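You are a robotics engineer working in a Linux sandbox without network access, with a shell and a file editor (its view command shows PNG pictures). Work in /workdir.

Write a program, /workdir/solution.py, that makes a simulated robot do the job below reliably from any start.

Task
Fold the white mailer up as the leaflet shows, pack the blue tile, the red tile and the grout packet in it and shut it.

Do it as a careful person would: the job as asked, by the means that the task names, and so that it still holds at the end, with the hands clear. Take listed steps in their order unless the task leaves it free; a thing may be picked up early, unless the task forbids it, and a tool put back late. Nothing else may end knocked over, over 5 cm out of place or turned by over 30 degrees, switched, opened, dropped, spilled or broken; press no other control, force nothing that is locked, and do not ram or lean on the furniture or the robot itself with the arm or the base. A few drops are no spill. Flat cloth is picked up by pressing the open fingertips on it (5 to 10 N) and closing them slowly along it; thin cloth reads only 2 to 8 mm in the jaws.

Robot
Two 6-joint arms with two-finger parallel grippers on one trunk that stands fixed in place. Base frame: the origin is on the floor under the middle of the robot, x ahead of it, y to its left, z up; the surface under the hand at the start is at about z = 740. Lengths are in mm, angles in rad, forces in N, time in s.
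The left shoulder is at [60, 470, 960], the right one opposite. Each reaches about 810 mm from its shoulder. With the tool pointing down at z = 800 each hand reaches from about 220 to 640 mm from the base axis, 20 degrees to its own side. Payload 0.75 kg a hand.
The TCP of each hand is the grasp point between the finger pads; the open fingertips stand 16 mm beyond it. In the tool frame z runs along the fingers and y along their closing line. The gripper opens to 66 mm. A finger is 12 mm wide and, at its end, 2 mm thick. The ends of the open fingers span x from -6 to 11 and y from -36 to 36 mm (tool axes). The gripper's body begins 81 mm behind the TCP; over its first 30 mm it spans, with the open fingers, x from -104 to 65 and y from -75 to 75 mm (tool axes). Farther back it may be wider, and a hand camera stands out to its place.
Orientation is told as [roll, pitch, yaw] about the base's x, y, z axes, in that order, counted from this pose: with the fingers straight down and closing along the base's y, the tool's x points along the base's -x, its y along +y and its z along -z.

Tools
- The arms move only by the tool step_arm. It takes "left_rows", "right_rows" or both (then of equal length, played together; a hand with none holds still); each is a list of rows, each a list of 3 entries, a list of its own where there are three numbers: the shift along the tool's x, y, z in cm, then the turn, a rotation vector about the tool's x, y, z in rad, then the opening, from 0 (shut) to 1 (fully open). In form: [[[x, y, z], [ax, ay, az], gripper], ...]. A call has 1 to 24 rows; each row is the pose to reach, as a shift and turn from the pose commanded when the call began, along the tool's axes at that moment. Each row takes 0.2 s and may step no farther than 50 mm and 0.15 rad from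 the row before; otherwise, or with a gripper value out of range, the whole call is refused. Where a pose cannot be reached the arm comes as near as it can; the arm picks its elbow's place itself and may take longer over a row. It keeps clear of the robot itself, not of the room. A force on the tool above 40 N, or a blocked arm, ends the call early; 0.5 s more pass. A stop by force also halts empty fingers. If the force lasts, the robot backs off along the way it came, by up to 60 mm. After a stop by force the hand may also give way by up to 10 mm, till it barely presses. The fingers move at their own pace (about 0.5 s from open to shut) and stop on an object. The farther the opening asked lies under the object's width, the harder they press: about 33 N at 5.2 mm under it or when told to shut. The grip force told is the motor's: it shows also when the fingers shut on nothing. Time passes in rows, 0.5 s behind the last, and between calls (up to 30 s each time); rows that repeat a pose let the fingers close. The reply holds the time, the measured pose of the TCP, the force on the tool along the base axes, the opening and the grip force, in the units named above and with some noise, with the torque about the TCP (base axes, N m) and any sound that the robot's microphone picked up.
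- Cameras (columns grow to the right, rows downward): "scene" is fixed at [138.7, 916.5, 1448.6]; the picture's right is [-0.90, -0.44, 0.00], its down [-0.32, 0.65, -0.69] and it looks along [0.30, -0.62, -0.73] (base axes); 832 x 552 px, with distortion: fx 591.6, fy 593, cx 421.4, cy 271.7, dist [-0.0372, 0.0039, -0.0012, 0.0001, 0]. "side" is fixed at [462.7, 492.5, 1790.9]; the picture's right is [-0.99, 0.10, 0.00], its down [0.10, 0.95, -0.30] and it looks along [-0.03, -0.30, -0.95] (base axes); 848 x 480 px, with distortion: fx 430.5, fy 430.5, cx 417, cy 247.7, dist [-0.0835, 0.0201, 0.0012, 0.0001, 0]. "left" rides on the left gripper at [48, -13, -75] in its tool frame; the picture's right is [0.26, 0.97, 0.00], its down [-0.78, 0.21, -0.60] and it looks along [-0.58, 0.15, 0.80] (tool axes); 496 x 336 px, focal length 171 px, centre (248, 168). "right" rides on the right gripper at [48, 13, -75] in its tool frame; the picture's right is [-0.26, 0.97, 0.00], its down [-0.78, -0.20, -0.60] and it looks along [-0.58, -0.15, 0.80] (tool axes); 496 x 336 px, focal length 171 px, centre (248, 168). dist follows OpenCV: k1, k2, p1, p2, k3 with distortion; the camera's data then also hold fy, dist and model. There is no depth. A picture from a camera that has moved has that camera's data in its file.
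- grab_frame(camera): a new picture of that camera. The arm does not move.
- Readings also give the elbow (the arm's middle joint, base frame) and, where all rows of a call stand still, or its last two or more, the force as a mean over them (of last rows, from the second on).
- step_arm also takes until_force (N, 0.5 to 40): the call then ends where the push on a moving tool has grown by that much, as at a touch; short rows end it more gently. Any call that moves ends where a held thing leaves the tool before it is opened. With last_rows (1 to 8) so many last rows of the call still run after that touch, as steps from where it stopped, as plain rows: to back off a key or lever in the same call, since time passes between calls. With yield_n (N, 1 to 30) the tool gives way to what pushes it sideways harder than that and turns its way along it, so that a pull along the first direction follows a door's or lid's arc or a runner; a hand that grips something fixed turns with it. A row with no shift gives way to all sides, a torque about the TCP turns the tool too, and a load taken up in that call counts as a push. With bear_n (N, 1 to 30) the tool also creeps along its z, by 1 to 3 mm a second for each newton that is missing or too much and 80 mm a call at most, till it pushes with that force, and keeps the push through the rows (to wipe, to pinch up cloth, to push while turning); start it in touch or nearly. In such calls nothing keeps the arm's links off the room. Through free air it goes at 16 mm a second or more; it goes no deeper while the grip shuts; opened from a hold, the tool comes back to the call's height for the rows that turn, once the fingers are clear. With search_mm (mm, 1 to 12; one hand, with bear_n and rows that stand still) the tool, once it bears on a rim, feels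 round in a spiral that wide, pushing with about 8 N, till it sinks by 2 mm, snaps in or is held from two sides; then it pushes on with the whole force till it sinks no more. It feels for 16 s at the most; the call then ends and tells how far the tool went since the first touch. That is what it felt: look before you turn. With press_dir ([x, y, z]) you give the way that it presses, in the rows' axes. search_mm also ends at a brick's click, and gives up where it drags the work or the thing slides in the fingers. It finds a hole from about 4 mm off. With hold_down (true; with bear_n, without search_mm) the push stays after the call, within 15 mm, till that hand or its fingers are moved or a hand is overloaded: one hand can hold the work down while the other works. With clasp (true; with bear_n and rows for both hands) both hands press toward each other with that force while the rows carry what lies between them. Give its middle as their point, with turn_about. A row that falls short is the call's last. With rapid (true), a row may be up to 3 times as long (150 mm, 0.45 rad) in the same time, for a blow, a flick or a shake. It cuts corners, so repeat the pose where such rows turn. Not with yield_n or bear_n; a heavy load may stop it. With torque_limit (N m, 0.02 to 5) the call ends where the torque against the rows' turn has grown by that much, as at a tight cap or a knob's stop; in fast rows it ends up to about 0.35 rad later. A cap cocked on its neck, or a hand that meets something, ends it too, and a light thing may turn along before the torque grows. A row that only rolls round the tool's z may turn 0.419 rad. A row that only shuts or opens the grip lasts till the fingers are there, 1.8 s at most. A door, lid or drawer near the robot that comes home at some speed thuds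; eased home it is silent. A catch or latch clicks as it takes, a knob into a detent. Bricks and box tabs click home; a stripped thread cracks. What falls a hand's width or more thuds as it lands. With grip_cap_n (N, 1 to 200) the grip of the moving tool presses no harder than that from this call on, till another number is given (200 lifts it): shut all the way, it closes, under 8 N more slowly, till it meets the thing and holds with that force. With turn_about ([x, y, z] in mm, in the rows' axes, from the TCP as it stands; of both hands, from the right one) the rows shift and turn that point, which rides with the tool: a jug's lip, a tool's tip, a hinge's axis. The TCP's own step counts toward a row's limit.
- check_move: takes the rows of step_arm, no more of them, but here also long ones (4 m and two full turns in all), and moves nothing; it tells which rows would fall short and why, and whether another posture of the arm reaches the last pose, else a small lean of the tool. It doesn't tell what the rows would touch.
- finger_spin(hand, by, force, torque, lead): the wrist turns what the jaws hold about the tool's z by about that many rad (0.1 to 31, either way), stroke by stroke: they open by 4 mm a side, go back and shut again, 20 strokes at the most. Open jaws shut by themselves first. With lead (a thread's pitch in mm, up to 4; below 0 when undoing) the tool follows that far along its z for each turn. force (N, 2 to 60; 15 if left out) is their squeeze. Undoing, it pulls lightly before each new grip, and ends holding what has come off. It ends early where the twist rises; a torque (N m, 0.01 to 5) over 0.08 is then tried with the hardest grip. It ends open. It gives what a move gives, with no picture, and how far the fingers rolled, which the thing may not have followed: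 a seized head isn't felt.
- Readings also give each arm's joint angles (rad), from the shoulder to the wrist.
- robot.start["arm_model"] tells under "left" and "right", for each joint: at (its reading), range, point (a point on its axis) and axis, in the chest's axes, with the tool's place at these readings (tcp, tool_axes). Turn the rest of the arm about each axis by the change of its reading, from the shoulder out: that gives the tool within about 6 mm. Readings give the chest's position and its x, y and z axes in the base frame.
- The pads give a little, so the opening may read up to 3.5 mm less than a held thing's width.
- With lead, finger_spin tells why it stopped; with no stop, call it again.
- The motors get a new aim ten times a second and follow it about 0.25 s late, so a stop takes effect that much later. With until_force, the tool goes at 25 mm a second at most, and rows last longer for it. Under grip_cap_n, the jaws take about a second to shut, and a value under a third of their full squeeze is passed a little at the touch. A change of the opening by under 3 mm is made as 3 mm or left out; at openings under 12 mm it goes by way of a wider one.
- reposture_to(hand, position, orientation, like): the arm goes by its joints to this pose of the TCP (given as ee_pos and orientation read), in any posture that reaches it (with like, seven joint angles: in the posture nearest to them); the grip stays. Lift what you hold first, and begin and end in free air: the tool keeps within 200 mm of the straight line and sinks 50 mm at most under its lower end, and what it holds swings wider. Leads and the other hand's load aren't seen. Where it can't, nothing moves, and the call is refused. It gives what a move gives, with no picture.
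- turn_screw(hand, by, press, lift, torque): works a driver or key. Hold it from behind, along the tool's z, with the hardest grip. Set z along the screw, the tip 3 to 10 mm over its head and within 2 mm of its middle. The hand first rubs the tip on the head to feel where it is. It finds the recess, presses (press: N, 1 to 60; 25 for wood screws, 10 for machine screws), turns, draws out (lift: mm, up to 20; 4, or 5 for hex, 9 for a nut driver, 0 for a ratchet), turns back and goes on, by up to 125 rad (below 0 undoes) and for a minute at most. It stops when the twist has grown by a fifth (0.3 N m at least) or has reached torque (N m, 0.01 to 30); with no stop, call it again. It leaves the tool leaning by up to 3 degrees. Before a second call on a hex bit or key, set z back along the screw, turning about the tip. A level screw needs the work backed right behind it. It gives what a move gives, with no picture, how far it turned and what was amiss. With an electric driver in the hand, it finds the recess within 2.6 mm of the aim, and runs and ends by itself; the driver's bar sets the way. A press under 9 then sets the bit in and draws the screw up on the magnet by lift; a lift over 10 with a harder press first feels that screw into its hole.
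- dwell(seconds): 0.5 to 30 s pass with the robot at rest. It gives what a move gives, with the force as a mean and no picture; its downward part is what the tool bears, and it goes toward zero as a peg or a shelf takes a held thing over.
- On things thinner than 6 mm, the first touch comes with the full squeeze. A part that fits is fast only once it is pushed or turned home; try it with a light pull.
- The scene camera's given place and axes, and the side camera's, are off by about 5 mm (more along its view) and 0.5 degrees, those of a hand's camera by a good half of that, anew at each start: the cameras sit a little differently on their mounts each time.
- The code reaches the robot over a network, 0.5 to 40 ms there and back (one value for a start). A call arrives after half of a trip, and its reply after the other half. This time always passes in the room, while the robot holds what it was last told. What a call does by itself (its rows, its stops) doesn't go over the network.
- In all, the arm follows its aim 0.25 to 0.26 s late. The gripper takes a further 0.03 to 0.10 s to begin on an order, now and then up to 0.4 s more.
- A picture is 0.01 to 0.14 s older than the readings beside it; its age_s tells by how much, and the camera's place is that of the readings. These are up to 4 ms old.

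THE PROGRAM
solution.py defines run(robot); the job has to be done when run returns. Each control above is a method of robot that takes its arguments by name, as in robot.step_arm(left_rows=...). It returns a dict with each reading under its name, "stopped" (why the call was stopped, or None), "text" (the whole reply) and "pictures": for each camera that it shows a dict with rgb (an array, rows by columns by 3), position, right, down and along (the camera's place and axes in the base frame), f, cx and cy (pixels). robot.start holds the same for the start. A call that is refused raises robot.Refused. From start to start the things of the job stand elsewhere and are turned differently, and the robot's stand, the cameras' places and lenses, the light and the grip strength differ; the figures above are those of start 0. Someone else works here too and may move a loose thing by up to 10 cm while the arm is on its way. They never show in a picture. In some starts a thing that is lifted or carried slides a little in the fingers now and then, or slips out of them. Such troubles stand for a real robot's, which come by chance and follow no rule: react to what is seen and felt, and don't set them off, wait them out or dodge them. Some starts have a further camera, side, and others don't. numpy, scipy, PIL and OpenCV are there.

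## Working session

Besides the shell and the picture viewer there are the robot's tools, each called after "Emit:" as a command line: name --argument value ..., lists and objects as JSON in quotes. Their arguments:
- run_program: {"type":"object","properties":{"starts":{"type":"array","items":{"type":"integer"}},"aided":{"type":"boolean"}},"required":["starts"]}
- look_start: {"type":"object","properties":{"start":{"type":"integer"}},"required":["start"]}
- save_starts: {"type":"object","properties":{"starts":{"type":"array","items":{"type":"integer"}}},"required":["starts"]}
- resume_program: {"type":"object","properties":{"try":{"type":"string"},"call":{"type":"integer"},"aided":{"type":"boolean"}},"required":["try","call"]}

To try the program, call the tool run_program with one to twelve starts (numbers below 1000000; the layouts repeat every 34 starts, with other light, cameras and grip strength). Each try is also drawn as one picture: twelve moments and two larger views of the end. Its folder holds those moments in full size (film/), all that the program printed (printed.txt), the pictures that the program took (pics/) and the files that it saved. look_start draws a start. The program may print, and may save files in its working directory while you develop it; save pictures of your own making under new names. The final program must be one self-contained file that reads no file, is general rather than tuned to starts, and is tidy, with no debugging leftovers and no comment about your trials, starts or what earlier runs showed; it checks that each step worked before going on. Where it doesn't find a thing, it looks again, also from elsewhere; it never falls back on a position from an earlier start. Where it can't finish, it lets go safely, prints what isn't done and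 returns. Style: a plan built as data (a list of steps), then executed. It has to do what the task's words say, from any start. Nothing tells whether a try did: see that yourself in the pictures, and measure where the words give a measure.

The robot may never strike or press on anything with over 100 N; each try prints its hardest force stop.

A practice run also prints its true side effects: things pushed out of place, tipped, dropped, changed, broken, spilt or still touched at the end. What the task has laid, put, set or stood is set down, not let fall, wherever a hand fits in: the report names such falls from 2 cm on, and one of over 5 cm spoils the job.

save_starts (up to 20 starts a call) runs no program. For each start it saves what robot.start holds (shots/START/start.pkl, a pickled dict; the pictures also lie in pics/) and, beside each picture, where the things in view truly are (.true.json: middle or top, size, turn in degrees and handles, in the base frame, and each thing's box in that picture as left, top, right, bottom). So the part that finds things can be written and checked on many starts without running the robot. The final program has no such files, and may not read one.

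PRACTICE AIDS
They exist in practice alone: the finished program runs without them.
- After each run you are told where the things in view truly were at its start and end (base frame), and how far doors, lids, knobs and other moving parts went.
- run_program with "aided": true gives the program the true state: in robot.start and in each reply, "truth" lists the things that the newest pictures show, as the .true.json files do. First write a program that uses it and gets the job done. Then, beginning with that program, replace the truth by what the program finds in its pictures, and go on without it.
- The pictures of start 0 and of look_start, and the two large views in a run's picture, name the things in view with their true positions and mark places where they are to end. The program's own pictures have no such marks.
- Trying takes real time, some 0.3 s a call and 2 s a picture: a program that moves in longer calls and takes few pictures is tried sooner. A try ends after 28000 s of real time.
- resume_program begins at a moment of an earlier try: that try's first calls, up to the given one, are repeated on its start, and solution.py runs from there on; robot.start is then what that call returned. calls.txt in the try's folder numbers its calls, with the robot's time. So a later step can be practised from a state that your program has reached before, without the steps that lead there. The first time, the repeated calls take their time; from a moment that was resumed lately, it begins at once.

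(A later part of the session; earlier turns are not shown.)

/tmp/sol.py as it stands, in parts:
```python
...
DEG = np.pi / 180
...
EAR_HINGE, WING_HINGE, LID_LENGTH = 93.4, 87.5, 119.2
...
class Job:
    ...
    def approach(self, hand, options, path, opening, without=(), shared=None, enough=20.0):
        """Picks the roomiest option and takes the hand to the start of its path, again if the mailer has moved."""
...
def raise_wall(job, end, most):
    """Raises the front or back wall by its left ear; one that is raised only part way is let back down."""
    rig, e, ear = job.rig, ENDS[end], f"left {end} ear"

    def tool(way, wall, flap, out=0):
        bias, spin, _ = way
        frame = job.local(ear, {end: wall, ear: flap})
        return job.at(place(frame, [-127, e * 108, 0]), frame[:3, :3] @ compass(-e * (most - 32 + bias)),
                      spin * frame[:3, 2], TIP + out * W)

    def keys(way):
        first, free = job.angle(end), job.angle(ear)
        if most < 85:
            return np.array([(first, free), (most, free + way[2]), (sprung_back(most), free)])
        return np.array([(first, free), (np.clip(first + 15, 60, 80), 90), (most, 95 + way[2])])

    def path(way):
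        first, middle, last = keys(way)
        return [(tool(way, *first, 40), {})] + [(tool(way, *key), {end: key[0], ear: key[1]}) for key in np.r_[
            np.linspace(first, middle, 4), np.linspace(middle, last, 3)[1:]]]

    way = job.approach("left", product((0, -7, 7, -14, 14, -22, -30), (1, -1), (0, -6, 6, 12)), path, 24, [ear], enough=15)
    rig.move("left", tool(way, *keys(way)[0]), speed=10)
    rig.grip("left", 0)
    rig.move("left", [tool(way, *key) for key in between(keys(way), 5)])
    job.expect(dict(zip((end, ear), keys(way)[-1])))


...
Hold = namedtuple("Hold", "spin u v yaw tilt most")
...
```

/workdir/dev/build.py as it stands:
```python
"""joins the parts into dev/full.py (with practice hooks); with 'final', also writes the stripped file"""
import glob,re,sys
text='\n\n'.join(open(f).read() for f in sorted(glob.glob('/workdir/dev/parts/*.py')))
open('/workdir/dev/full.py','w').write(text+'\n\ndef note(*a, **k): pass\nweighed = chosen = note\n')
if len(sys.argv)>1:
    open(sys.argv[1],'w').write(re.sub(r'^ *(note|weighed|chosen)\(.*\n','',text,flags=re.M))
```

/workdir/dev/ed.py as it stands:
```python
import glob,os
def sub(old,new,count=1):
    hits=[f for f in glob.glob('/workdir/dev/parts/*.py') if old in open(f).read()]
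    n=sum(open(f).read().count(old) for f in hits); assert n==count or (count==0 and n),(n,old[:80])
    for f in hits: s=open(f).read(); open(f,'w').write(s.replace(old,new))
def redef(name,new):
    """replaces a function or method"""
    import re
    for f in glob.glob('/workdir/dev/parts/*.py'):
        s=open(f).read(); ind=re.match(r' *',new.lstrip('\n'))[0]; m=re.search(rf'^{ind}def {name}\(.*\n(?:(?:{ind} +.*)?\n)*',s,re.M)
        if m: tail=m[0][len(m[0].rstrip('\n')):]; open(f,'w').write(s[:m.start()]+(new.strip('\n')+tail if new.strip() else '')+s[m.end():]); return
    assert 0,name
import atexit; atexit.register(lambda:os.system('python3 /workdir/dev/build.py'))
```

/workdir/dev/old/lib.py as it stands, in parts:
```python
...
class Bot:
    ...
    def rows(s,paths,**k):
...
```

```bash
cd /workdir/dev; grep -n "WING_HINGE" parts/*.py; sed -n 950,966p parts/a_core.py; sed -n 1,10p parts/e_sides.py; sed -n 350,385p parts/a_core.py
```

```text
parts/a_core.py:355:EAR_HINGE, WING_HINGE, LID_LENGTH = 93.4, 87.5, 119.2
                count = int(max(angle_between(a, b) / 0.1, np.linalg.norm(a[:3, 3] - b[:3, 3]) / 15)) + 1
                for share in np.linspace(0, 1, count + 1)[1:]:
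                    tool = blend(a, b, share, TIP)
                    rows += arm.follow(tool, errors, rows[-1])
                    if abs(rows[-1][4]) < 2 * STRAIGHT:
                        off = max(off, angle_between(tool, arm.true_pose(rows[-1], errors)))
                stops.append(len(rows) - 1)
            rows = np.array(rows)
            margins = np.minimum(rows - LOWER, UPPER - rows).min(0)
            if margins.min() > 0.06 and abs(rows[0, 4]) > STRAIGHT:
                ease, twist = min(spare, max(24 - 3 * off / DEG - 4 * np.ptp(rows[:, 3]), 0.5 - off)), min(margins[3::2])
                best = max(best, (rows[stops], min(ease, 40 * twist)), key=lambda pair: pair[1])
                if twist > 0.5:
                    return rows[stops], ease
        return best

    def routes(self, hand, target, goal):
# ------------------------------------------------------------ rolled sides

INNER_HINGE, INNER_EDGE = 168.7, 235.0
FINGER_END = 2.3
# A hold on a side: which finger is below, its spot on the blank, the hand's yaw and tilt, and how far the wall goes.
Hold = namedtuple("Hold", "spin u v yaw tilt most")
LEFT_HOLDS = [Hold(spin, 205, 0, yaw, 50, most) for most in (128, 121, 114) for yaw in (0, -15, -25) for spin in (-1, 1)]
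RIGHT_HOLDS = [Hold(1, 194, -33, yaw, tilt, 90) for yaw in (16, 12, 20, 24, 8, 28, 4) for tilt in (50, 56, 62)]


# ------------------------------------------------------------------ mailer
# The mailer's frame: u along the floor to the right, v towards the lid, w up from the table.

CARD = 1.6
HALF_LENGTH, HALF_WIDTH, HEIGHT = 95.75, 61.0, 68.0
EAR_HINGE, WING_HINGE, LID_LENGTH = 93.4, 87.5, 119.2
SIDES = {"right": 1, "left": -1}
ENDS = {"front": -1, "back": 1}


def cut_blank():
    """Each panel's parent, a point on its crease, the crease's direction and its outline."""
    def mirrored(outline, u, v=1):
        return [(u * a, v * b) for a, b in outline]

    def whole(half):
        return half + mirrored(half, -1)[::-1]

    panels = {
        "floor": (None, None, None, whole([(95.75, -61), (95.75, 61)])),
        "front": ("floor", (0, -61), (-1, 0), whole([(93.4, -61), (93.4, -129), (10.5, -129), (8.5, -122.8),
                                                     (3.5, -119)])),
        "back": ("floor", (0, 61), (1, 0), whole([(93.4, 61), (93.4, 129)])),
        "lid": ("back", (0, 129), (1, 0), whole([(87.5, 129), (87.5, 248.2)])),
        "tuck": ("lid", (0, 248.2), (1, 0), whole([(83.7, 248.2), (83.7, 289), (80.8, 300), (72.5, 308.8),
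                                                   (61, 312)]))}
    outer = [(95.75, -61.7), (163.8, -61.7), (163.8, 61.7), (95.75, 61.7)]
    rim = [(163.8, -59.3), (168.7, -59.2), (168.7, 59.2), (163.8, 59.3)]
    inner = [(168.7, -59.2), (235, -55.8), (235, -44.5), (236.6, -43), (236.6, -22), (235, -20.5)]
    inner += mirrored(inner, 1, -1)[::-1]
    wing = [(87.5, 131.5), (96, 131.8), (107, 135.5), (116, 141.5), (126, 150.5), (138, 166.5), (147.6, 182),
            (147.6, 223), (87.5, 244.3)]
    ear = [(93.4, 63), (147, 63.3), (150.6, 68), (150.6, 111.7), (125, 125.3), (93.4, 127.5)]
    for side, s in SIDES.items():
        for name, parent, outline in (("outer", "floor", outer), ("rim", side + " outer", rim),
                                      ("inner", side + " rim", inner), ("wing", "lid", wing),
```

```bash
cd /workdir/dev; cat harness.py; cat ../last
```

```text
"""practice wrapper: logging, marks for resuming; the program itself (full.py) never sees the truth"""
import os; os.environ.setdefault('OMP_NUM_THREADS','1')
import pickle,glob,copy,traceback,time,sys,json
import full
from full import *
np.set_printoptions(precision=1,suppress=True,linewidth=200,legacy='1.25')
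LONG={'front wall':'front','back wall':'back','lid':'lid','tuck flap':'tuck'}
for s in SIDES: LONG.update({f'{s} outer wall':f'{s} outer',f'{s} wall top':f'{s} rim',f'{s} inner wall':f'{s} inner',f'{s} lid wing':f'{s} wing',f'{s} front ear':f'{s} front ear',f'{s} back ear':f'{s} back ear'})
def short(n): return ''.join(w[0] for w in n.split()) if ' ' in n else n[:1].upper()
def fmt(a,lo=1.5): return ' '.join(f'{short(k)}={a[k]:.0f}' for k in CREASES if k in a and abs(a[k])>lo)
class Proxy:
    def __init__(s,robot):
        s.rb=robot; s.start=robot.start; s.Refused=robot.Refused; s.n=0; s.th={}; s.when={}; s.told={}; s.f=open('log.txt','w'); s.log=[]; s.marks={}; s.r=robot.start; s.moved=0; s.take(s.r); s.t0=time.time()
    def take(s,r):
        for t in r.get('truth') or []: s.th[t['name']]=t; s.when[t['name']]=s.n
    def p(s,*a): print(*a,file=s.f,flush=True)
    def __getattr__(s,name):
        if name.startswith('_'): raise AttributeError(name)
        def call(**k):
            r=getattr(s.rb,name)(**k); s.n+=1; s.take(r)
            if name!='grab_frame': s.r=r; s.moved=s.n
            for l in r['text'].split('\n'):
                if l and not l.startswith(('left_','right_','chest','time_s','taken','left joints','right joints','stops so')): s.p('  >',s.n,l[:150])
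            return r
        return call
    def angles(s): return {LONG[n[13:]]:t['now'] for n,t in s.th.items() if n[13:] in LONG and s.when.get(n,-1)>=s.moved}
H=None
def say(*a): H.p(H.n,*a)
def truth():
    """what has truly changed since it was last told"""
    m=H.th.get('white mailer')
    if m is None: return ''
    now={**{short(k):v for k,v in H.angles().items()},'x':m['centre'][0],'y':m['centre'][1],'yaw':m['yaw'],'tilt':m['tilt']}
    new={k:v for k,v in now.items() if abs(v-H.told.get(k,0))>1.6}; H.told.update(new)
    return '| '+' '.join(f'{k}={v:.0f}' for k,v in new.items())
def wrong(job):
    A=H.angles(); a=job.belief.angles(); m=H.th.get('white mailer'); out=[]
    for k,v in A.items():
        if 'rim' in k: continue
        e=a[k]
        if 'inner' in k: r=k.replace('inner','rim'); e+=a[r]; v+=A.get(r,v)
        if abs(e-v)>4: out.append(f'{short(k)}~{e:.0f}/{v:.0f}')
    if m and np.linalg.norm(d:=job.belief.mean[:2]-m['centre'][:2]-H.__dict__.get('off',0))>4: out.append('d~%.0f,%.0f'%tuple(d)); H.off=H.__dict__.get('off',0)+d
    return ' '.join(out)
def note(job,tag,hand='left',cam=None,point=TIP,thing=None):
    rig=job.rig
    if thing:
        name,f=thing; t=H.th.get(name); yaw=np.arctan2(f[1,0],f[0,0])/DEG
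        return say(tag,name[:4],'%.0f %.0f %.0f %.0f'%(*f[:3,3],yaw),'| err %.0f %.0f %.0f yaw %.0f tilt %.0f'%(*(f[:3,3]-[*t['centre'][:2],t['foot_top_z'][0]]),(yaw-t['yaw']+90)%180-90,t['tilt']) if t else '')
    if tag.startswith(('blank','calib','route','!')): return say(tag,truth())
    if cam and CFG.get('pics',1): rig.view(cam); H.log[-1]['tag']=tag[:12]
    B=rig.belief.base()
    say(tag,hand[0].upper(),place(inverse(B),place(rig.tool(hand),point)).round().astype(int),'miss',rig.miss(hand,point)@B[:3,:3],'g',rig.arms[hand].width,'F',(np.array(H.r[hand+'_wrist_force'])@B[:3,:3]).round().astype(int),truth())
def chosen(best):
    if best[0]<3 or CFG.get('choices'): say('chose %.0f'%best[0],best[1])
def weighed(job,hand,option,ease,rows,opening,poses,clouds):
    rig=job.rig
    if not os.environ.get('W'): return
    if rows is None:
        q=np.array([0,0,1.5,0,1.5,0]); Q=np.array([q:=rig.arms[hand].joints_for(t,job.belief.errors(hand),q) for t in poses]); return print(option,'no posture',Q[:,2].min().round(2),Q[:,3],Q[:,4],Q[:,5])
    g=np.array([rig.gap(hand,q,opening,c) for q,c in zip(rows,clouds)]); k=g.argmin(); P=clouds[k]
    if g.min()>float(os.environ['W']):
        p=P[np.argmin([rig.gap(hand,rows[k],opening,p[None]) for p in P])]; T=rig.arms[hand].true_pose(rows[k],job.belief.errors(hand))
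        print(option,round(ease),g.round().astype(int),'free' if rig.gap(hand,rows[k],opening,P[:0])<=g.min() else (*place(inverse(job.belief.base()),p).astype(int).tolist(),place(inverse(T),p).astype(int).tolist()),'q5',rows[:,4])
full.note,full.chosen,full.weighed=note,chosen,weighed
CFG={}
_view,_observe,_call=Rig.view,Belief.observe,full.call
def view(rig,name,**k):
    v=_view(rig,name,**k)
    H.log.append(dict(n=H.n,tag=sys._getframe(1).f_code.co_name,cam=name,pic={a:b for a,b in v.picture.items() if a!='rgb'},q=v.q,hidden=np.packbits(v.hidden),C=v.camera,mean=rig.belief.mean.copy(),cov=np.diag(rig.belief.cov).copy(),angles=H.angles(),th={k:t for k,t in H.th.items() if k[13:] not in LONG})); return v
def observe(b,views,creases):
    ok=_observe(b,views,creases); a=b.angles()
    for e in H.log[-len(views):]: e['after']=b.mean.copy()
    say('look' if ok else 'LOST',''.join(v.name[:1+(v.name=='side')][-1] for v in views),'%d/%d'%(b.matched.sum(),b.seen.sum()),' '.join(f'{short(k)}:{a[k]:.0f}' for k in dict.fromkeys(creases)),wrong(H.job),truth()); return ok
class Stop(Exception): pass
def call(job,f,*a):
    r=_call(job,f,*a); fr=sys._getframe(1).f_locals
    if 'step' in fr and f is not fr['step'].test[0]:
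        i=[s.purpose for s in FULL_PLAN].index(fr['step'].purpose); j=FULL_PLAN[i].moves.index((f,*a)); name=' '.join([f.__name__,*map(str,a)])
        rb=job.rig.robot; job.rig.robot=None; H.marks[H.n]=(name,(i,j),H.r['time_s'],pickle.dumps(job),dict(H.th)); job.rig.robot=rb
        say('MARK',name,'t=%.0f real %.0f'%(H.r['time_s'],time.time()-H.t0))
        if name.startswith(CFG.get('stop','?')): raise Stop()
    return r
def printed(*a):
    print(*a); e=sys.exc_info()[1]
    say('PRINT',*a,'@'+' < '.join(f'{f.name}:{f.lineno}' for f in traceback.extract_tb(e.__traceback__)[:2:-1]) if e else '',truth())
    H.fails=H.__dict__.get('fails',0)+1
    if H.fails>CFG.get('fails',99): raise Stop()
Rig.view,Belief.observe,full.call,full.print=view,observe,call,printed
FULL_PLAN=list(PLAN)
def resumed(robot):
    best=None
    for f in sorted(glob.glob('/workdir/runs/*_'+os.getcwd().rsplit('_',1)[1]+'/marks2.pkl')):
        for n,(name,ij,t,blob,th) in pickle.load(open(f,'rb')).items():
            if abs(t-robot.start['time_s'])<12:
                job=pickle.loads(blob)
                d=sum(np.linalg.norm(a.forward(a.q)[:3,3]-robot.start[h+'_ee_pos']) for h,a in job.rig.arms.items())+abs(t-robot.start['time_s'])*.3
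                if best is None or d<=best[0]: best=(d,name,ij,n,job,th,f)
    d,name,ij,H.n,job,th,f=best; H.th={**th,**H.th}; job.rig.robot=H; say('resumed',f[14:-11],name,round(d,1))
    for a in job.rig.arms.values(): a.read(robot.start)
    job.__dict__.setdefault("last_seen",dict.fromkeys(GOODS,np.array([450,0])))
    return job,ij
def session(robot,main=None,**cfg):
    global H
    H=Proxy(robot); CFG.update(cfg)
    try:
        if robot.start['time_s']>.5:
            job,(i,j)=resumed(robot); rest=FULL_PLAN[i].moves[j+1:]; asked=[]
            def test(job): asked.append(1); return len(asked)>1 and _call(job,*FULL_PLAN[i].test)
            first=[Step(FULL_PLAN[i].purpose,(test,),rest)]+FULL_PLAN[i+1:]; through=full.work_through
            def once(job):
                full.PLAN=first; full.work_through=through
                try: s=through(job); return FULL_PLAN[i] if s is first[0] else s
                finally: full.PLAN=FULL_PLAN
            full.work_through=once
        else: job=Job(H)
        H.job=job
        if main: main(job)
        else:
            def made(robot): full.Job=Job; return job
            full.Job=made; full.run(H)
        say('END',fmt(job.belief.angles()),truth())
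    except Stop: say('STOP')
    except Exception as e: H.p('  File "',' < '.join(f'{f.name}:{f.lineno}' for f in traceback.extract_tb(e.__traceback__)[:0:-1]),repr(e))
    finally: pickle.dump(H.log,open('log.pkl','wb')); pickle.dump(H.marks,open('marks2.pkl','wb'))
# ---- offline helpers
def rundir(run):
    r,_,s=str(run).partition(':'); return sorted(glob.glob(f'/workdir/runs/{"*" if r in "-" else "%03d"%int(r)}_start{s or "*"}'))[-1]
def load(run):
    d=rundir(run); L=pickle.load(open(d+'/log.pkl','rb')); F=sorted(glob.glob(d+'/pics/*.png'),key=lambda f:int(os.path.basename(f).split('_')[0]))[-len(L):]
    for e,f in zip(L,F): assert e['cam'] in f; e['file']=f
    return L
def marks(run): return pickle.load(open(rundir(run)+'/marks2.pkl','rb'))
def job_at(run,n): M=marks(run); return pickle.loads(M[max([k for k in M if k<=n] or [min(M)])][3])
def viewof(e):
    p=dict(e['pic'],rgb=cv2.imread(e['file'])[:,:,::-1].copy()); s=p['rgb'].shape[:2]; v=View(e['cam'],p,e['q']); v.hidden=np.unpackbits(e['hidden'])[:s[0]*s[1]].reshape(s)>0; v.camera=e['C']; return v
def overlay(e,mean=None,sc=1.):
    v=viewof(e); im=cv2.resize(v.picture['rgb'][:,:,::-1],None,fx=sc,fy=sc,interpolation=cv2.INTER_CUBIC)
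    i,X,px,n,kind,w=visible_marks(v,e['C'],Belief(None).panels(e.get('after',e['mean']) if mean is None else mean))
    for q,k in zip(px,kind): cv2.circle(im,tuple(int(a) for a in ((q+.5)*sc-.5)*16),16,[(0,0,255),(0,200,0),(0,255,255)][k],-1,cv2.LINE_AA,4)
    return im
def tile(ims,cols,name='sheet'):
    ims=ims+[ims[0]*0]*(-len(ims)%cols); cv2.imwrite(f'/workdir/view/{name}.png',np.vstack([np.hstack(ims[i:i+cols]) for i in range(0,len(ims),cols)]))
def start(n):
    s=pickle.load(open(f'/workdir/shots/{n}/start.pkl','rb')); th={}
    for f in glob.glob(f'/workdir/shots/{n}/pics/*.true.json'):
        for t in json.load(open(f))['things']: th[t['name']]=t
    return s,th
#!/bin/bash
# last [RUN] : tails of the logs;  N lines, G grep pattern, S start
r=${1:-$(ls /workdir/runs | tail -1 | cut -c1-3)}; date +%H:%M
for d in /workdir/runs/$(printf %03d $((10#$r)))_start${S:-*}; do echo "== ${d##*/}"; grep -E "${G:-.}" $d/log.txt | grep -vE "${X:-^$}" | tail -${N:-12} | sed -E 's/  +/ /g; s/\[ /[/g; s/ \| *$//' | cut -c1-${C:-170}; done
```

```bash
cd /workdir/dev; python3 - <<'E'
from ed import *
sub('EAR_HINGE, WING_HINGE, LID_LENGTH = 93.4, 87.5, 119.2\n','EAR_HINGE = 93.4\n')
sub('''                ease, twist = min(spare, max(24 - 3 * off / DEG - 4 * np.ptp(rows[:, 3]), 0.5 - off)), min(margins[3::2])
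''','''                ease = min(spare, max(24 - 3 * off / DEG - 4 * np.ptp(rows[:, 3]), 0.5 - off))
                twist = min(margins[3::2])
''')
sub('''    way = job.approach("left", product((0, -7, 7, -14, 14, -22, -30), (1, -1), (0, -6, 6, 12)), path, 24, [ear], enough=15)
''','''    options = product((0, -7, 7, -14, 14, -22, -30), (1, -1), (0, -6, 6, 12))
    way = job.approach("left", options, path, 24, [ear], enough=15)
''')
sub('''LEFT_HOLDS = [Hold(spin, 205, 0, yaw, 50, most) for most in (128, 121, 114) for yaw in (0, -15, -25) for spin in (-1, 1)]
''','''LEFT_HOLDS = [Hold(spin, 205, 0, yaw, 50, most) for most, yaw, spin in product((128, 121, 114), (0, -15, -25), (-1, 1))]
''')
E
python3 build.py /tmp/sol.py; python3 lint.py; cp /workdir/solution.py /workdir/dev/stub.py; cat /workdir/dev/stub.py
```

```text
unused def run 2370
import sys, traceback
sys.path.insert(0, '/workdir/dev')
def run(robot):
    import exp
    exp.run(robot)
```

Emit:
run_program --starts '[1023,1029,1035,1038,1039,1042,1043,1044]' --aided true

```text
start 1023: the program ran to its end; ended at 884 s after 549 calls; force stops 0; side effects: none; picture: runs/076_start1023/film.png
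truly, at the start (base frame, mm): white mailer middle [294.0, 215.0, 741.0], turned -119.0 degrees; blue tile middle [532.0, -102.0, 757.0], turned 156.0 degrees; white mailer inside top [297.0, 213.0, 742.0], turned -119.0 degrees; red tile middle [494.0, -178.0, 757.0], turned 156.0 degrees; grout packet middle [456.0, -255.0, 758.0], turned 151.0 degrees; sample board middle [494.0, -178.0, 744.0], turned 154.0 degrees; white mailer back wall middle [377.0, 169.0, 741.0], turned to -0.0 degrees (shut 90.0, open 0.0); white mailer right lid wing middle [406.0, 24.0, 741.0], turned to 0.0 degrees (shut 90.0, open 0.0); white mailer left back ear middle [433.0, 276.0, 741.0], turned to 0.0 degrees (shut 90.0, open 0.0); white mailer lid middle [459.0, 124.0, 741.0], turned to 0.0 degrees (shut 90.0, open 0.0); white mailer right back ear middle [318.0, 64.0, 741.0], turned to 0.0 degrees (shut 90.0, open 0.0); white mailer left outer wall middle [356.0, 329.0, 741.0], turned to -0.0 degrees (shut 90.0, open 0.0); white mailer left lid wing middle [515.0, 223.0, 741.0], turned to 0.0 degrees (shut 90.0, open 0.0); white mailer right outer wall middle [231.0, 101.0, 741.0], turned to 0.0 degrees (shut 90.0, open 0.0); white mailer left wall top middle [373.0, 361.0, 741.0], turned to 0.0 degrees (shut 90.0, open 0.0); white mailer front wall middle [210.0, 260.0, 741.0], turned to 0.0 degrees (shut 90.0, open 0.0)
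truly, at the end (base frame, mm): white mailer left wall top middle [355.0, 367.0, 809.0], turned to 87.9 degrees (shut 90.0, open 0.0); white mailer left outer wall middle [355.0, 369.0, 775.0], turned to 89.6 degrees (shut 90.0, open 0.0); white mailer left lid wing middle [354.0, 361.0, 781.0], turned to 89.2 degrees (shut 90.0, open 0.0); white mailer left inner wall middle [355.0, 364.0, 776.0], turned to 91.5 degrees (shut 90.0, open 0.0); white mailer lid middle [350.0, 273.0, 807.0], turned to 90.8 degrees (shut 90.0, open 0.0); white mailer front wall middle [289.0, 276.0, 775.0], turned to 89.2 degrees (shut 90.0, open 0.0); white mailer tuck flap middle [291.0, 276.0, 774.0], turned to 88.8 degrees (shut 90.0, open 0.0); sample board middle [494.0, -178.0, 744.0], turned 154.0 degrees; white mailer back wall middle [411.0, 270.0, 775.0], turned to 91.1 degrees (shut 90.0, open 0.0); white mailer right wall top middle [346.0, 179.0, 809.0], turned to 87.1 degrees (shut 90.0, open 0.0); white mailer right lid wing middle [345.0, 185.0, 781.0], turned to 89.2 degrees (shut 90.0, open 0.0); white mailer right outer wall middle [345.0, 177.0, 775.0], turned to 89.6 degrees (shut 90.0, open 0.0)
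truly, parts that move: white mailer back wall turns from 90 (shut) to 0 (open) degrees: -0 at the start, -0.3 to 91.1 on the way, 91.1 at the end; white mailer right lid wing turns from 90 (shut) to 0 (open) degrees: 0 at the start, -1.6 to 93.7 on the way, 89.2 at the end; white mailer left back ear turns from 90 (shut) to 0 (open) degrees: 0 at the start, 0 to 144.9 on the way, 89.6 at the end; white mailer lid turns from 90 (shut) to 0 (open) degrees: 0 at the start, -77 to 90.9 on the way, 90.8 at the end; white mailer right back ear turns from 90 (shut) to 0 (open) degrees: 0 at the start, 0 to 142.6 on the way, 89.6 at the end; white mailer left outer wall turns from 90 (shut) to 0 (open) degrees: -0 at the start, -0 to 115.1 on the way, 89.6 at the end; white mailer left lid wing turns from 90 (shut) to 0 (open) degrees: 0 at the start, 0 to 91.9 on the way, 89.2 at the end; white mailer right outer wall turns from 90 (shut) to 0 (open) degrees: 0 at the start, -2 to 90.3 on the way, 89.6 at the end

start 1029: the program ran to its end; ended at 880 s after 575 calls; force stops 0; side effects: none; picture: runs/076_start1029/film.png
truly, at the start (base frame, mm): white mailer middle [407.0, 283.0, 741.0], turned -77.0 degrees; blue tile middle [534.0, -186.0, 757.0], turned 71.0 degrees; white mailer inside top [411.0, 284.0, 742.0], turned -77.0 degrees; red tile middle [454.0, -156.0, 757.0], turned 71.0 degrees; grout packet middle [375.0, -126.0, 758.0], turned 66.0 degrees; sample board middle [454.0, -156.0, 744.0], turned 69.0 degrees; white mailer front wall middle [314.0, 262.0, 741.0], turned to 0.0 degrees (shut 90.0, open 0.0); white mailer right front ear middle [342.0, 145.0, 741.0], turned to -0.0 degrees (shut 90.0, open 0.0); white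 mailer right outer wall middle [435.0, 156.0, 741.0], turned to 0.0 degrees (shut 90.0, open 0.0); white mailer right inner wall middle [451.0, 86.0, 741.0], turned to 0.0 degrees (shut 90.0, open 0.0); white mailer back wall middle [499.0, 304.0, 741.0], turned to -0.0 degrees (shut 90.0, open 0.0); white mailer left front ear middle [289.0, 381.0, 741.0], turned to -0.0 degrees (shut 90.0, open 0.0); white mailer left outer wall middle [378.0, 410.0, 741.0], turned to -0.0 degrees (shut 90.0, open 0.0); white mailer right wall top middle [443.0, 121.0, 741.0], turned to 0.0 degrees (shut 90.0, open 0.0); white mailer right back ear middle [524.0, 186.0, 741.0], turned to 0.0 degrees (shut 90.0, open 0.0); white mailer left wall top middle [370.0, 445.0, 741.0], turned to 0.0 degrees (shut 90.0, open 0.0)
truly, at the end (base frame, mm): white mailer left wall top middle [364.0, 357.0, 809.0], turned to 88.2 degrees (shut 90.0, open 0.0); white mailer left outer wall middle [364.0, 360.0, 775.0], turned to 89.6 degrees (shut 90.0, open 0.0); white mailer left lid wing middle [364.0, 352.0, 781.0], turned to 88.4 degrees (shut 90.0, open 0.0); white mailer left inner wall middle [364.0, 355.0, 776.0], turned to 91.9 degrees (shut 90.0, open 0.0); white mailer lid middle [363.0, 264.0, 807.0], turned to 90.8 degrees (shut 90.0, open 0.0); sample board middle [454.0, -156.0, 744.0], turned 69.0 degrees; white mailer front wall middle [301.0, 265.0, 775.0], turned to 89.2 degrees (shut 90.0, open 0.0); white mailer tuck flap middle [303.0, 265.0, 774.0], turned to 88.8 degrees (shut 90.0, open 0.0); white mailer back wall middle [423.0, 263.0, 775.0], turned to 91.1 degrees (shut 90.0, open 0.0); white mailer right wall top middle [361.0, 170.0, 809.0], turned to 87.3 degrees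 (shut 90.0, open 0.0); white mailer right inner wall middle [362.0, 173.0, 776.0], turned to 92.1 degrees (shut 90.0, open 0.0)
truly, parts that move: white mailer front wall turns from 90 (shut) to 0 (open) degrees: 0 at the start, -0.7 to 91.7 on the way, 89.2 at the end; white mailer right front ear turns from 90 (shut) to 0 (open) degrees: -0 at the start, -0 to 144.2 on the way, 89.5 at the end; white mailer right outer wall turns from 90 (shut) to 0 (open) degrees: 0 at the start, -2.5 to 90.3 on the way, 89.6 at the end; white mailer right inner wall turns from 90 (shut) to 0 (open) degrees: 0 at the start, 0 to 103.1 on the way, 92.1 at the end; white mailer back wall turns from 90 (shut) to 0 (open) degrees: -0 at the start, -0.1 to 91.1 on the way, 91.1 at the end; white mailer left front ear turns from 90 (shut) to 0 (open) degrees: -0 at the start, -0 to 143.8 on the way, 89.6 at the end; white mailer left outer wall turns from 90 (shut) to 0 (open) degrees: -0 at the start, -0 to 103.2 on the way, 89.6 at the end; white mailer right wall top turns from 90 (shut) to 0 (open) degrees: 0 at the start, -0.3 to 100.4 on the way, 87.3 at the end

start 1035: the program ran to its end; ended at 791 s after 523 calls; force stops 0; side effects: none; picture: runs/076_start1035/film.png
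truly, at the start (base frame, mm): white mailer middle [339.0, 361.0, 741.0], turned -125.0 degrees; blue tile middle [596.0, 39.0, 757.0], turned 126.0 degrees; white mailer inside top [343.0, 358.0, 742.0], turned -125.0 degrees; red tile middle [525.0, -9.0, 757.0], turned 126.0 degrees; grout packet middle [455.0, -57.0, 758.0], turned 121.0 degrees; white mailer left outer wall middle [414.0, 467.0, 741.0], turned to -0.0 degrees (shut 90.0, open 0.0); white mailer left front ear middle [332.0, 513.0, 741.0], turned to -0.0 degrees (shut 90.0, open 0.0); white mailer front wall middle [262.0, 415.0, 741.0], turned to 0.0 degrees (shut 90.0, open 0.0); white mailer left wall top middle [434.0, 497.0, 741.0], turned to 0.0 degrees (shut 90.0, open 0.0); white mailer left back ear middle [485.0, 406.0, 741.0], turned to 0.0 degrees (shut 90.0, open 0.0); white mailer left inner wall middle [455.0, 526.0, 741.0], turned to 0.0 degrees (shut 90.0, open 0.0); white mailer back wall middle [417.0, 306.0, 741.0], turned to -0.0 degrees (shut 90.0, open 0.0); white mailer right outer wall middle [265.0, 254.0, 741.0], turned to 0.0 degrees (shut 90.0, open 0.0); white mailer right front ear middle [194.0, 315.0, 741.0], turned to -0.0 degrees (shut 90.0, open 0.0); white mailer left lid wing middle [560.0, 345.0, 741.0], turned to 0.0 degrees (shut 90.0, open 0.0); white mailer right back ear middle [347.0, 208.0, 741.0], turned to 0.0 degrees (shut 90.0, open 0.0)
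truly, at the end (base frame, mm): white mailer left wall top middle [365.0, 369.0, 809.0], turned to 88.8 degrees (shut 90.0, open 0.0); white mailer left outer wall middle [365.0, 371.0, 775.0], turned to 89.6 degrees (shut 90.0, open 0.0); white mailer left lid wing middle [364.0, 364.0, 781.0], turned to 88.7 degrees (shut 90.0, open 0.0); white mailer left inner wall middle [365.0, 367.0, 776.0], turned to 91.1 degrees (shut 90.0, open 0.0); white mailer lid middle [360.0, 276.0, 807.0], turned to 90.8 degrees (shut 90.0, open 0.0); white mailer front wall middle [299.0, 278.0, 775.0], turned to 89.2 degrees (shut 90.0, open 0.0); white mailer tuck flap middle [301.0, 278.0, 774.0], turned to 88.8 degrees (shut 90.0, open 0.0); white mailer back wall middle [421.0, 273.0, 775.0], turned to 91.1 degrees (shut 90.0, open 0.0); white mailer right wall top middle [356.0, 182.0, 809.0], turned to 88.0 degrees (shut 90.0, open 0.0); white mailer right lid wing middle [356.0, 188.0, 781.0], turned to 89.2 degrees (shut 90.0, open 0.0); white mailer right inner wall middle [356.0, 185.0, 776.0], turned to 91.3 degrees (shut 90.0, open 0.0); white mailer right outer wall middle [356.0, 180.0, 775.0], turned to 89.6 degrees (shut 90.0, open 0.0); sample board middle [525.0, -9.0, 744.0], turned 124.0 degrees
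truly, parts that move: white mailer left outer wall turns from 90 (shut) to 0 (open) degrees: -0 at the start, -0 to 109.7 on the way, 89.6 at the end; white mailer left front ear turns from 90 (shut) to 0 (open) degrees: -0 at the start, -0 to 143.7 on the way, 89.6 at the end; white mailer front wall turns from 90 (shut) to 0 (open) degrees: 0 at the start, -0.3 to 91.7 on the way, 89.2 at the end; white mailer left wall top turns from 90 (shut) to 0 (open) degrees: 0 at the start, -1.3 to 103.2 on the way, 88.8 at the end; white mailer left back ear turns from 90 (shut) to 0 (open) degrees: 0 at the start, 0 to 144.3 on the way, 89.5 at the end; white mailer left inner wall turns from 90 (shut) to 0 (open) degrees: 0 at the start, 0 to 104 on the way, 91.1 at the end; white mailer back wall turns from 90 (shut) to 0 (open) degrees: -0 at the start, -0.2 to 91.1 on the way, 91.1 at the end; white mailer right outer wall turns from 90 (shut) to 0 (open) degrees: 0 at the start, -2.8 to 90.3 on the way, 89.6 at the end

start 1038: the program ran to its end; ended at 871 s after 566 calls; force stops 0; side effects: none; picture: runs/076_start1038/film.png
truly, at the start (base frame, mm): white mailer middle [367.0, 383.0, 741.0], turned -113.0 degrees; blue tile middle [343.0, 83.0, 757.0], turned -162.0 degrees; white mailer inside top [370.0, 381.0, 742.0], turned -113.0 degrees; red tile middle [366.0, 1.0, 757.0], turned -162.0 degrees; grout packet middle [390.0, -81.0, 758.0], turned -167.0 degrees; sample board middle [366.0, 1.0, 744.0], turned -164.0 degrees; white mailer right inner wall middle [287.0, 197.0, 741.0], turned to 0.0 degrees (shut 90.0, open 0.0); white mailer front wall middle [280.0, 420.0, 741.0], turned to 0.0 degrees (shut 90.0, open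 0.0); white mailer right wall top middle [301.0, 230.0, 741.0], turned to 0.0 degrees (shut 90.0, open 0.0); white mailer back wall middle [454.0, 345.0, 741.0], turned to -0.0 degrees (shut 90.0, open 0.0); white mailer right outer wall middle [315.0, 263.0, 741.0], turned to 0.0 degrees (shut 90.0, open 0.0); white mailer left outer wall middle [418.0, 502.0, 741.0], turned to -0.0 degrees (shut 90.0, open 0.0); white mailer right front ear middle [233.0, 309.0, 741.0], turned to -0.0 degrees (shut 90.0, open 0.0); white mailer left front ear middle [329.0, 530.0, 741.0], turned to -0.0 degrees (shut 90.0, open 0.0); white mailer right back ear middle [405.0, 235.0, 741.0], turned to 0.0 degrees (shut 90.0, open 0.0); white mailer left back ear middle [500.0, 456.0, 741.0], turned to 0.0 degrees (shut 90.0, open 0.0)
truly, at the end (base frame, mm): white mailer left wall top middle [360.0, 365.0, 809.0], turned to 88.2 degrees (shut 90.0, open 0.0); white mailer left outer wall middle [360.0, 367.0, 775.0], turned to 89.6 degrees (shut 90.0, open 0.0); white mailer left lid wing middle [360.0, 360.0, 781.0], turned to 88.4 degrees (shut 90.0, open 0.0); white mailer left inner wall middle [360.0, 363.0, 776.0], turned to 92.0 degrees (shut 90.0, open 0.0); white mailer lid middle [361.0, 271.0, 807.0], turned to 90.8 degrees (shut 90.0, open 0.0); white mailer front wall middle [300.0, 271.0, 775.0], turned to 89.2 degrees (shut 90.0, open 0.0); white mailer tuck flap middle [302.0, 271.0, 774.0], turned to 88.8 degrees (shut 90.0, open 0.0); white mailer back wall middle [422.0, 272.0, 775.0], turned to 91.1 degrees (shut 90.0, open 0.0); sample board middle [367.0, -3.0, 744.0], turned -166.0 degrees; white mailer right wall top middle [362.0, 178.0, 809.0], turned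 to 88.0 degrees (shut 90.0, open 0.0); white mailer right lid wing middle [362.0, 183.0, 781.0], turned to 89.2 degrees (shut 90.0, open 0.0); white mailer right outer wall middle [362.0, 175.0, 775.0], turned to 89.6 degrees (shut 90.0, open 0.0)
truly, parts that move: white mailer right inner wall turns from 90 (shut) to 0 (open) degrees: 0 at the start, 0 to 99.3 on the way, 91.4 at the end; white mailer front wall turns from 90 (shut) to 0 (open) degrees: 0 at the start, -0.3 to 91.7 on the way, 89.2 at the end; white mailer right wall top turns from 90 (shut) to 0 (open) degrees: 0 at the start, -0.2 to 101 on the way, 88 at the end; white mailer back wall turns from 90 (shut) to 0 (open) degrees: -0 at the start, -0.1 to 91.1 on the way, 91.1 at the end; white mailer right outer wall turns from 90 (shut) to 0 (open) degrees: 0 at the start, -1.4 to 90.3 on the way, 89.6 at the end; white mailer left outer wall turns from 90 (shut) to 0 (open) degrees: -0 at the start, -0 to 109.6 on the way, 89.6 at the end; white mailer right front ear turns from 90 (shut) to 0 (open) degrees: -0 at the start, -0 to 145 on the way, 89.5 at the end; white mailer left front ear turns from 90 (shut) to 0 (open) degrees: -0 at the start, -0 to 144.5 on the way, 89.6 at the end

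start 1039: the program ran to its end; ended at 862 s after 551 calls; force stops 0; side effects: none; picture: runs/076_start1039/film.png
truly, at the start (base frame, mm): white mailer middle [453.0, 278.0, 741.0], turned -54.0 degrees; blue tile middle [387.0, -181.0, 757.0], turned -82.0 degrees; white mailer inside top [457.0, 281.0, 742.0], turned -54.0 degrees; red tile middle [472.0, -173.0, 757.0], turned -82.0 degrees; grout packet middle [556.0, -164.0, 758.0], turned -87.0 degrees; white mailer front wall middle [377.0, 223.0, 741.0], turned to 0.0 degrees (shut 90.0, open 0.0); white mailer right front ear middle [448.0, 126.0, 741.0], turned to -0.0 degrees (shut 90.0, open 0.0); sample board middle [472.0, -173.0, 744.0], turned -84.0 degrees; white mailer left front ear middle [307.0, 322.0, 741.0], turned to -0.0 degrees (shut 90.0, open 0.0); white mailer right outer wall middle [529.0, 173.0, 741.0], turned to 0.0 degrees (shut 90.0, open 0.0); white mailer left outer wall middle [377.0, 384.0, 741.0], turned to -0.0 degrees (shut 90.0, open 0.0); white mailer right wall top middle [551.0, 144.0, 741.0], turned to 0.0 degrees (shut 90.0, open 0.0); white mailer back wall middle [531.0, 334.0, 741.0], turned to -0.0 degrees (shut 90.0, open 0.0); white mailer left wall top middle [356.0, 413.0, 741.0], turned to 0.0 degrees (shut 90.0, open 0.0); white mailer right inner wall middle [571.0, 114.0, 741.0], turned to 0.0 degrees (shut 90.0, open 0.0); white mailer right back ear middle [600.0, 235.0, 741.0], turned to 0.0 degrees (shut 90.0, open 0.0)
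truly, at the end (base frame, mm): white mailer left wall top middle [372.0, 371.0, 809.0], turned to 88.3 degrees (shut 90.0, open 0.0); white mailer left outer wall middle [372.0, 373.0, 775.0], turned to 89.6 degrees (shut 90.0, open 0.0); white mailer left lid wing middle [371.0, 365.0, 781.0], turned to 88.7 degrees (shut 90.0, open 0.0); white mailer left inner wall middle [371.0, 368.0, 776.0], turned to 91.5 degrees (shut 90.0, open 0.0); white mailer lid middle [369.0, 277.0, 807.0], turned to 90.8 degrees (shut 90.0, open 0.0); sample board middle [472.0, -173.0, 744.0], turned -84.0 degrees; white mailer front wall middle [308.0, 279.0, 775.0], turned to 89.2 degrees (shut 90.0, open 0.0); white mailer tuck flap middle [310.0, 279.0, 774.0], turned to 88.8 degrees (shut 90.0, open 0.0); white mailer back wall middle [430.0, 276.0, 775.0], turned to 91.1 degrees (shut 90.0, open 0.0); white mailer right wall top middle [367.0, 184.0, 809.0], turned to 87.2 degrees (shut 90.0, open 0.0); white mailer right inner wall middle [367.0, 186.0, 776.0], turned to 92.2 degrees (shut 90.0, open 0.0)
truly, parts that move: white mailer front wall turns from 90 (shut) to 0 (open) degrees: 0 at the start, -0.7 to 91.7 on the way, 89.2 at the end; white mailer right front ear turns from 90 (shut) to 0 (open) degrees: -0 at the start, -0 to 145.4 on the way, 89.5 at the end; white mailer left front ear turns from 90 (shut) to 0 (open) degrees: -0 at the start, -0 to 145.4 on the way, 89.6 at the end; white mailer right outer wall turns from 90 (shut) to 0 (open) degrees: 0 at the start, -2.4 to 90.3 on the way, 89.6 at the end; white mailer left outer wall turns from 90 (shut) to 0 (open) degrees: -0 at the start, -0 to 102.9 on the way, 89.6 at the end; white mailer right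 wall top turns from 90 (shut) to 0 (open) degrees: 0 at the start, -0.3 to 100.4 on the way, 87.2 at the end; white mailer back wall turns from 90 (shut) to 0 (open) degrees: -0 at the start, -0.2 to 91.6 on the way, 91.1 at the end; white mailer left wall top turns from 90 (shut) to 0 (open) degrees: 0 at the start, -0.8 to 103.4 on the way, 88.3 at the end

start 1042: the program ran to its end; ended at 784 s after 528 calls; force stops 0; side effects: none; picture: runs/076_start1042/film.png
truly, at the start (base frame, mm): white mailer middle [335.0, 269.0, 741.0], turned -62.0 degrees; blue tile middle [506.0, -31.0, 757.0], turned 97.0 degrees; white mailer inside top [339.0, 271.0, 742.0], turned -62.0 degrees; red tile middle [421.0, -38.0, 757.0], turned 97.0 degrees; grout packet middle [337.0, -45.0, 758.0], turned 92.0 degrees; sample board middle [421.0, -38.0, 744.0], turned 95.0 degrees; white mailer right inner wall middle [429.0, 90.0, 741.0], turned to 0.0 degrees (shut 90.0, open 0.0); white mailer right front ear middle [309.0, 119.0, 741.0], turned to -0.0 degrees (shut 90.0, open 0.0); white mailer right wall top middle [412.0, 122.0, 741.0], turned to 0.0 degrees (shut 90.0, open 0.0); white mailer back wall middle [420.0, 313.0, 741.0], turned to -0.0 degrees (shut 90.0, open 0.0); white mailer lid middle [503.0, 357.0, 741.0], turned to 0.0 degrees (shut 90.0, open 0.0); white mailer left back ear middle [362.0, 420.0, 741.0], turned to 0.0 degrees (shut 90.0, open 0.0); white mailer right outer wall middle [396.0, 154.0, 741.0], turned to 0.0 degrees (shut 90.0, open 0.0); white mailer left lid wing middle [452.0, 458.0, 741.0], turned to 0.0 degrees (shut 90.0, open 0.0); white mailer left outer wall middle [275.0, 384.0, 741.0], turned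 to -0.0 degrees (shut 90.0, open 0.0); white mailer right back ear middle [474.0, 206.0, 741.0], turned to 0.0 degrees (shut 90.0, open 0.0)
truly, at the end (base frame, mm): white mailer left wall top middle [367.0, 359.0, 809.0], turned to 88.2 degrees (shut 90.0, open 0.0); white mailer left outer wall middle [367.0, 362.0, 775.0], turned to 89.6 degrees (shut 90.0, open 0.0); white mailer left lid wing middle [366.0, 354.0, 781.0], turned to 88.4 degrees (shut 90.0, open 0.0); white mailer left inner wall middle [367.0, 357.0, 776.0], turned to 91.9 degrees (shut 90.0, open 0.0); white mailer lid middle [365.0, 266.0, 807.0], turned to 90.8 degrees (shut 90.0, open 0.0); white mailer front wall middle [304.0, 266.0, 775.0], turned to 89.2 degrees (shut 90.0, open 0.0); white mailer tuck flap middle [306.0, 266.0, 774.0], turned to 88.8 degrees (shut 90.0, open 0.0); white mailer back wall middle [426.0, 265.0, 775.0], turned to 91.1 degrees (shut 90.0, open 0.0); sample board middle [421.0, -38.0, 744.0], turned 95.0 degrees; white mailer right wall top middle [365.0, 172.0, 809.0], turned to 87.9 degrees (shut 90.0, open 0.0); white mailer right inner wall middle [365.0, 175.0, 776.0], turned to 92.0 degrees (shut 90.0, open 0.0); white mailer right outer wall middle [364.0, 170.0, 775.0], turned to 89.6 degrees (shut 90.0, open 0.0)
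truly, parts that move: white mailer right inner wall turns from 90 (shut) to 0 (open) degrees: 0 at the start, 0 to 105.6 on the way, 92 at the end; white mailer right front ear turns from 90 (shut) to 0 (open) degrees: -0 at the start, -0 to 145.7 on the way, 89.5 at the end; white mailer right wall top turns from 90 (shut) to 0 (open) degrees: 0 at the start, -0.1 to 100.9 on the way, 87.9 at the end; white mailer back wall turns from 90 (shut) to 0 (open) degrees: -0 at the start, -0.6 to 91.1 on the way, 91.1 at the end; white mailer lid turns from 90 (shut) to 0 (open) degrees: 0 at the start, -78.3 to 90.9 on the way, 90.8 at the end; white mailer left back ear turns from 90 (shut) to 0 (open) degrees: 0 at the start, 0 to 143.8 on the way, 89.6 at the end; white mailer right outer wall turns from 90 (shut) to 0 (open) degrees: 0 at the start, -1 to 90.3 on the way, 89.6 at the end; white mailer left lid wing turns from 90 (shut) to 0 (open) degrees: 0 at the start, 0 to 93 on the way, 88.4 at the end

start 1043: the program ran to its end; ended at 886 s after 559 calls; force stops 0; side effects: none; picture: runs/076_start1043/film.png
truly, at the start (base frame, mm): white mailer middle [338.0, 276.0, 741.0], turned -72.0 degrees; blue tile middle [501.0, -22.0, 757.0], turned 168.0 degrees; white mailer inside top [342.0, 278.0, 742.0], turned -72.0 degrees; red tile middle [480.0, -104.0, 757.0], turned 168.0 degrees; grout packet middle [460.0, -187.0, 758.0], turned 163.0 degrees; white mailer back wall middle [428.0, 306.0, 741.0], turned to -0.0 degrees (shut 90.0, open 0.0); white mailer left back ear middle [389.0, 420.0, 741.0], turned to 0.0 degrees (shut 90.0, open 0.0); white mailer lid middle [517.0, 336.0, 741.0], turned to 0.0 degrees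 (shut 90.0, open 0.0); white mailer left outer wall middle [297.0, 400.0, 741.0], turned to -0.0 degrees (shut 90.0, open 0.0); white mailer left lid wing middle [483.0, 444.0, 741.0], turned to 0.0 degrees (shut 90.0, open 0.0); white mailer right back ear middle [464.0, 191.0, 741.0], turned to 0.0 degrees (shut 90.0, open 0.0); white mailer left wall top middle [286.0, 434.0, 741.0], turned to 0.0 degrees (shut 90.0, open 0.0); white mailer right outer wall middle [379.0, 153.0, 741.0], turned to 0.0 degrees (shut 90.0, open 0.0); white mailer right lid wing middle [554.0, 228.0, 741.0], turned to 0.0 degrees (shut 90.0, open 0.0); white mailer front wall middle [248.0, 247.0, 741.0], turned to 0.0 degrees (shut 90.0, open 0.0); white mailer left inner wall middle [275.0, 468.0, 741.0], turned to 0.0 degrees (shut 90.0, open 0.0)
truly, at the end (base frame, mm): white mailer left wall top middle [350.0, 373.0, 809.0], turned to 89.5 degrees (shut 90.0, open 0.0); white mailer left inner wall middle [350.0, 370.0, 776.0], turned to 90.4 degrees (shut 90.0, open 0.0); white mailer lid middle [347.0, 279.0, 807.0], turned to 90.8 degrees (shut 90.0, open 0.0); white mailer front wall middle [286.0, 281.0, 775.0], turned to 89.2 degrees (shut 90.0, open 0.0); white mailer tuck flap middle [288.0, 281.0, 774.0], turned to 88.8 degrees (shut 90.0, open 0.0); white mailer back wall middle [408.0, 277.0, 775.0], turned to 91.1 degrees (shut 90.0, open 0.0); sample board middle [480.0, -104.0, 744.0], turned 166.0 degrees; white mailer right wall top middle [345.0, 186.0, 809.0], turned to 88.7 degrees (shut 90.0, open 0.0); white mailer right lid wing middle [344.0, 191.0, 781.0], turned to 89.2 degrees (shut 90.0, open 0.0); white mailer right outer wall middle [344.0, 183.0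, 775.0], turned to 89.6 degrees (shut 90.0, open 0.0)
truly, parts that move: white mailer back wall turns from 90 (shut) to 0 (open) degrees: -0 at the start, -0.1 to 91.1 on the way, 91.1 at the end; white mailer left back ear turns from 90 (shut) to 0 (open) degrees: 0 at the start, 0 to 143.9 on the way, 89.6 at the end; white mailer lid turns from 90 (shut) to 0 (open) degrees: 0 at the start, -77 to 90.9 on the way, 90.8 at the end; white mailer left outer wall turns from 90 (shut) to 0 (open) degrees: -0 at the start, -0 to 115.6 on the way, 89.6 at the end; white mailer left lid wing turns from 90 (shut) to 0 (open) degrees: 0 at the start, 0 to 93 on the way, 88.6 at the end; white mailer right back ear turns from 90 (shut) to 0 (open) degrees: 0 at the start, 0 to 143.5 on the way, 89.5 at the end; white mailer left wall top turns from 90 (shut) to 0 (open) degrees: 0 at the start, -0.5 to 103.6 on the way, 89.5 at the end; white mailer right outer wall turns from 90 (shut) to 0 (open) degrees: 0 at the start, -1.7 to 90.3 on the way, 89.6 at the end

start 1044: the program ran to its end; ended at 866 s after 565 calls; force stops 0; side effects: none; picture: runs/076_start1044/film.png
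truly, at the start (base frame, mm): white mailer middle [377.0, 331.0, 741.0], turned -60.0 degrees; blue tile middle [551.0, -97.0, 757.0], turned 75.0 degrees; white mailer inside top [380.0, 333.0, 742.0], turned -60.0 degrees; red tile middle [470.0, -72.0, 757.0], turned 75.0 degrees; grout packet middle [389.0, -47.0, 758.0], turned 70.0 degrees; white mailer back wall middle [459.0, 379.0, 741.0], turned to -0.0 degrees (shut 90.0, open 0.0); white mailer right back ear middle [518.0, 274.0, 741.0], turned to 0.0 degrees (shut 90.0, open 0.0); sample board middle [470.0, -72.0, 744.0], turned 73.0 degrees; white mailer lid middle [540.0, 427.0, 741.0], turned to 0.0 degrees (shut 90.0, open 0.0); white mailer right lid wing middle [598.0, 329.0, 741.0], turned to 0.0 degrees (shut 90.0, open 0.0); white mailer right outer wall middle [442.0, 219.0, 741.0], turned to 0.0 degrees (shut 90.0, open 0.0); white mailer right wall top middle [461.0, 188.0, 741.0], turned to 0.0 degrees (shut 90.0, open 0.0); white mailer left back ear middle [397.0, 483.0, 741.0], turned to 0.0 degrees (shut 90.0, open 0.0); white mailer left lid wing middle [484.0, 525.0, 741.0], turned to 0.0 degrees (shut 90.0, open 0.0); white mailer right inner wall middle [479.0, 157.0, 741.0], turned to 0.0 degrees (shut 90.0, open 0.0); white mailer tuck flap middle [619.0, 472.0, 741.0], turned to -0.0 degrees (shut 90.0, open 0.0)
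truly, at the end (base frame, mm): white mailer left wall top middle [360.0, 362.0, 809.0], turned to 87.7 degrees (shut 90.0, open 0.0); white mailer left outer wall middle [360.0, 365.0, 775.0], turned to 89.6 degrees (shut 90.0, open 0.0); white mailer left lid wing middle [360.0, 357.0, 781.0], turned to 88.4 degrees (shut 90.0, open 0.0); white mailer left inner wall middle [360.0, 360.0, 776.0], turned to 92.4 degrees (shut 90.0, open 0.0); white mailer lid middle [363.0, 269.0, 807.0], turned to 90.8 degrees (shut 90.0, open 0.0); white mailer front wall middle [302.0, 267.0, 775.0], turned to 89.2 degrees (shut 90.0, open 0.0); white mailer tuck flap middle [304.0, 267.0, 774.0], turned to 88.8 degrees (shut 90.0, open 0.0); white mailer back wall middle [423.0, 271.0, 775.0], turned to 91.1 degrees (shut 90.0, open 0.0); sample board middle [470.0, -72.0, 744.0], turned 73.0 degrees; white mailer right wall top middle [366.0, 175.0, 809.0], turned to 87.6 degrees (shut 90.0, open 0.0); white mailer right inner wall middle [366.0, 178.0, 776.0], turned to 91.8 degrees (shut 90.0, open 0.0); white mailer right outer wall middle [366.0, 173.0, 775.0], turned to 89.6 degrees (shut 90.0, open 0.0)
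truly, parts that move: white mailer back wall turns from 90 (shut) to 0 (open) degrees: -0 at the start, -0 to 91.1 on the way, 91.1 at the end; white mailer right back ear turns from 90 (shut) to 0 (open) degrees: 0 at the start, 0 to 144.1 on the way, 89.6 at the end; white mailer lid turns from 90 (shut) to 0 (open) degrees: 0 at the start, -77.7 to 90.9 on the way, 90.8 at the end; white mailer right lid wing turns from 90 (shut) to 0 (open) degrees: 0 at the start, 0 to 91.4 on the way, 89.2 at the end; white mailer right outer wall turns from 90 (shut) to 0 (open) degrees: 0 at the start, -1.9 to 90.3 on the way, 89.6 at the end; white mailer right wall top turns from 90 (shut) to 0 (open) degrees: 0 at the start, -0.2 to 100.4 on the way, 87.6 at the end; white mailer left back ear turns from 90 (shut) to 0 (open) degrees: 0 at the start, 0 to 145.1 on the way, 89.6 at the end; white mailer left lid wing turns from 90 (shut) to 0 (open) degrees: 0 at the start, 0 to 92.4 on the way, 88.4 at the end
```

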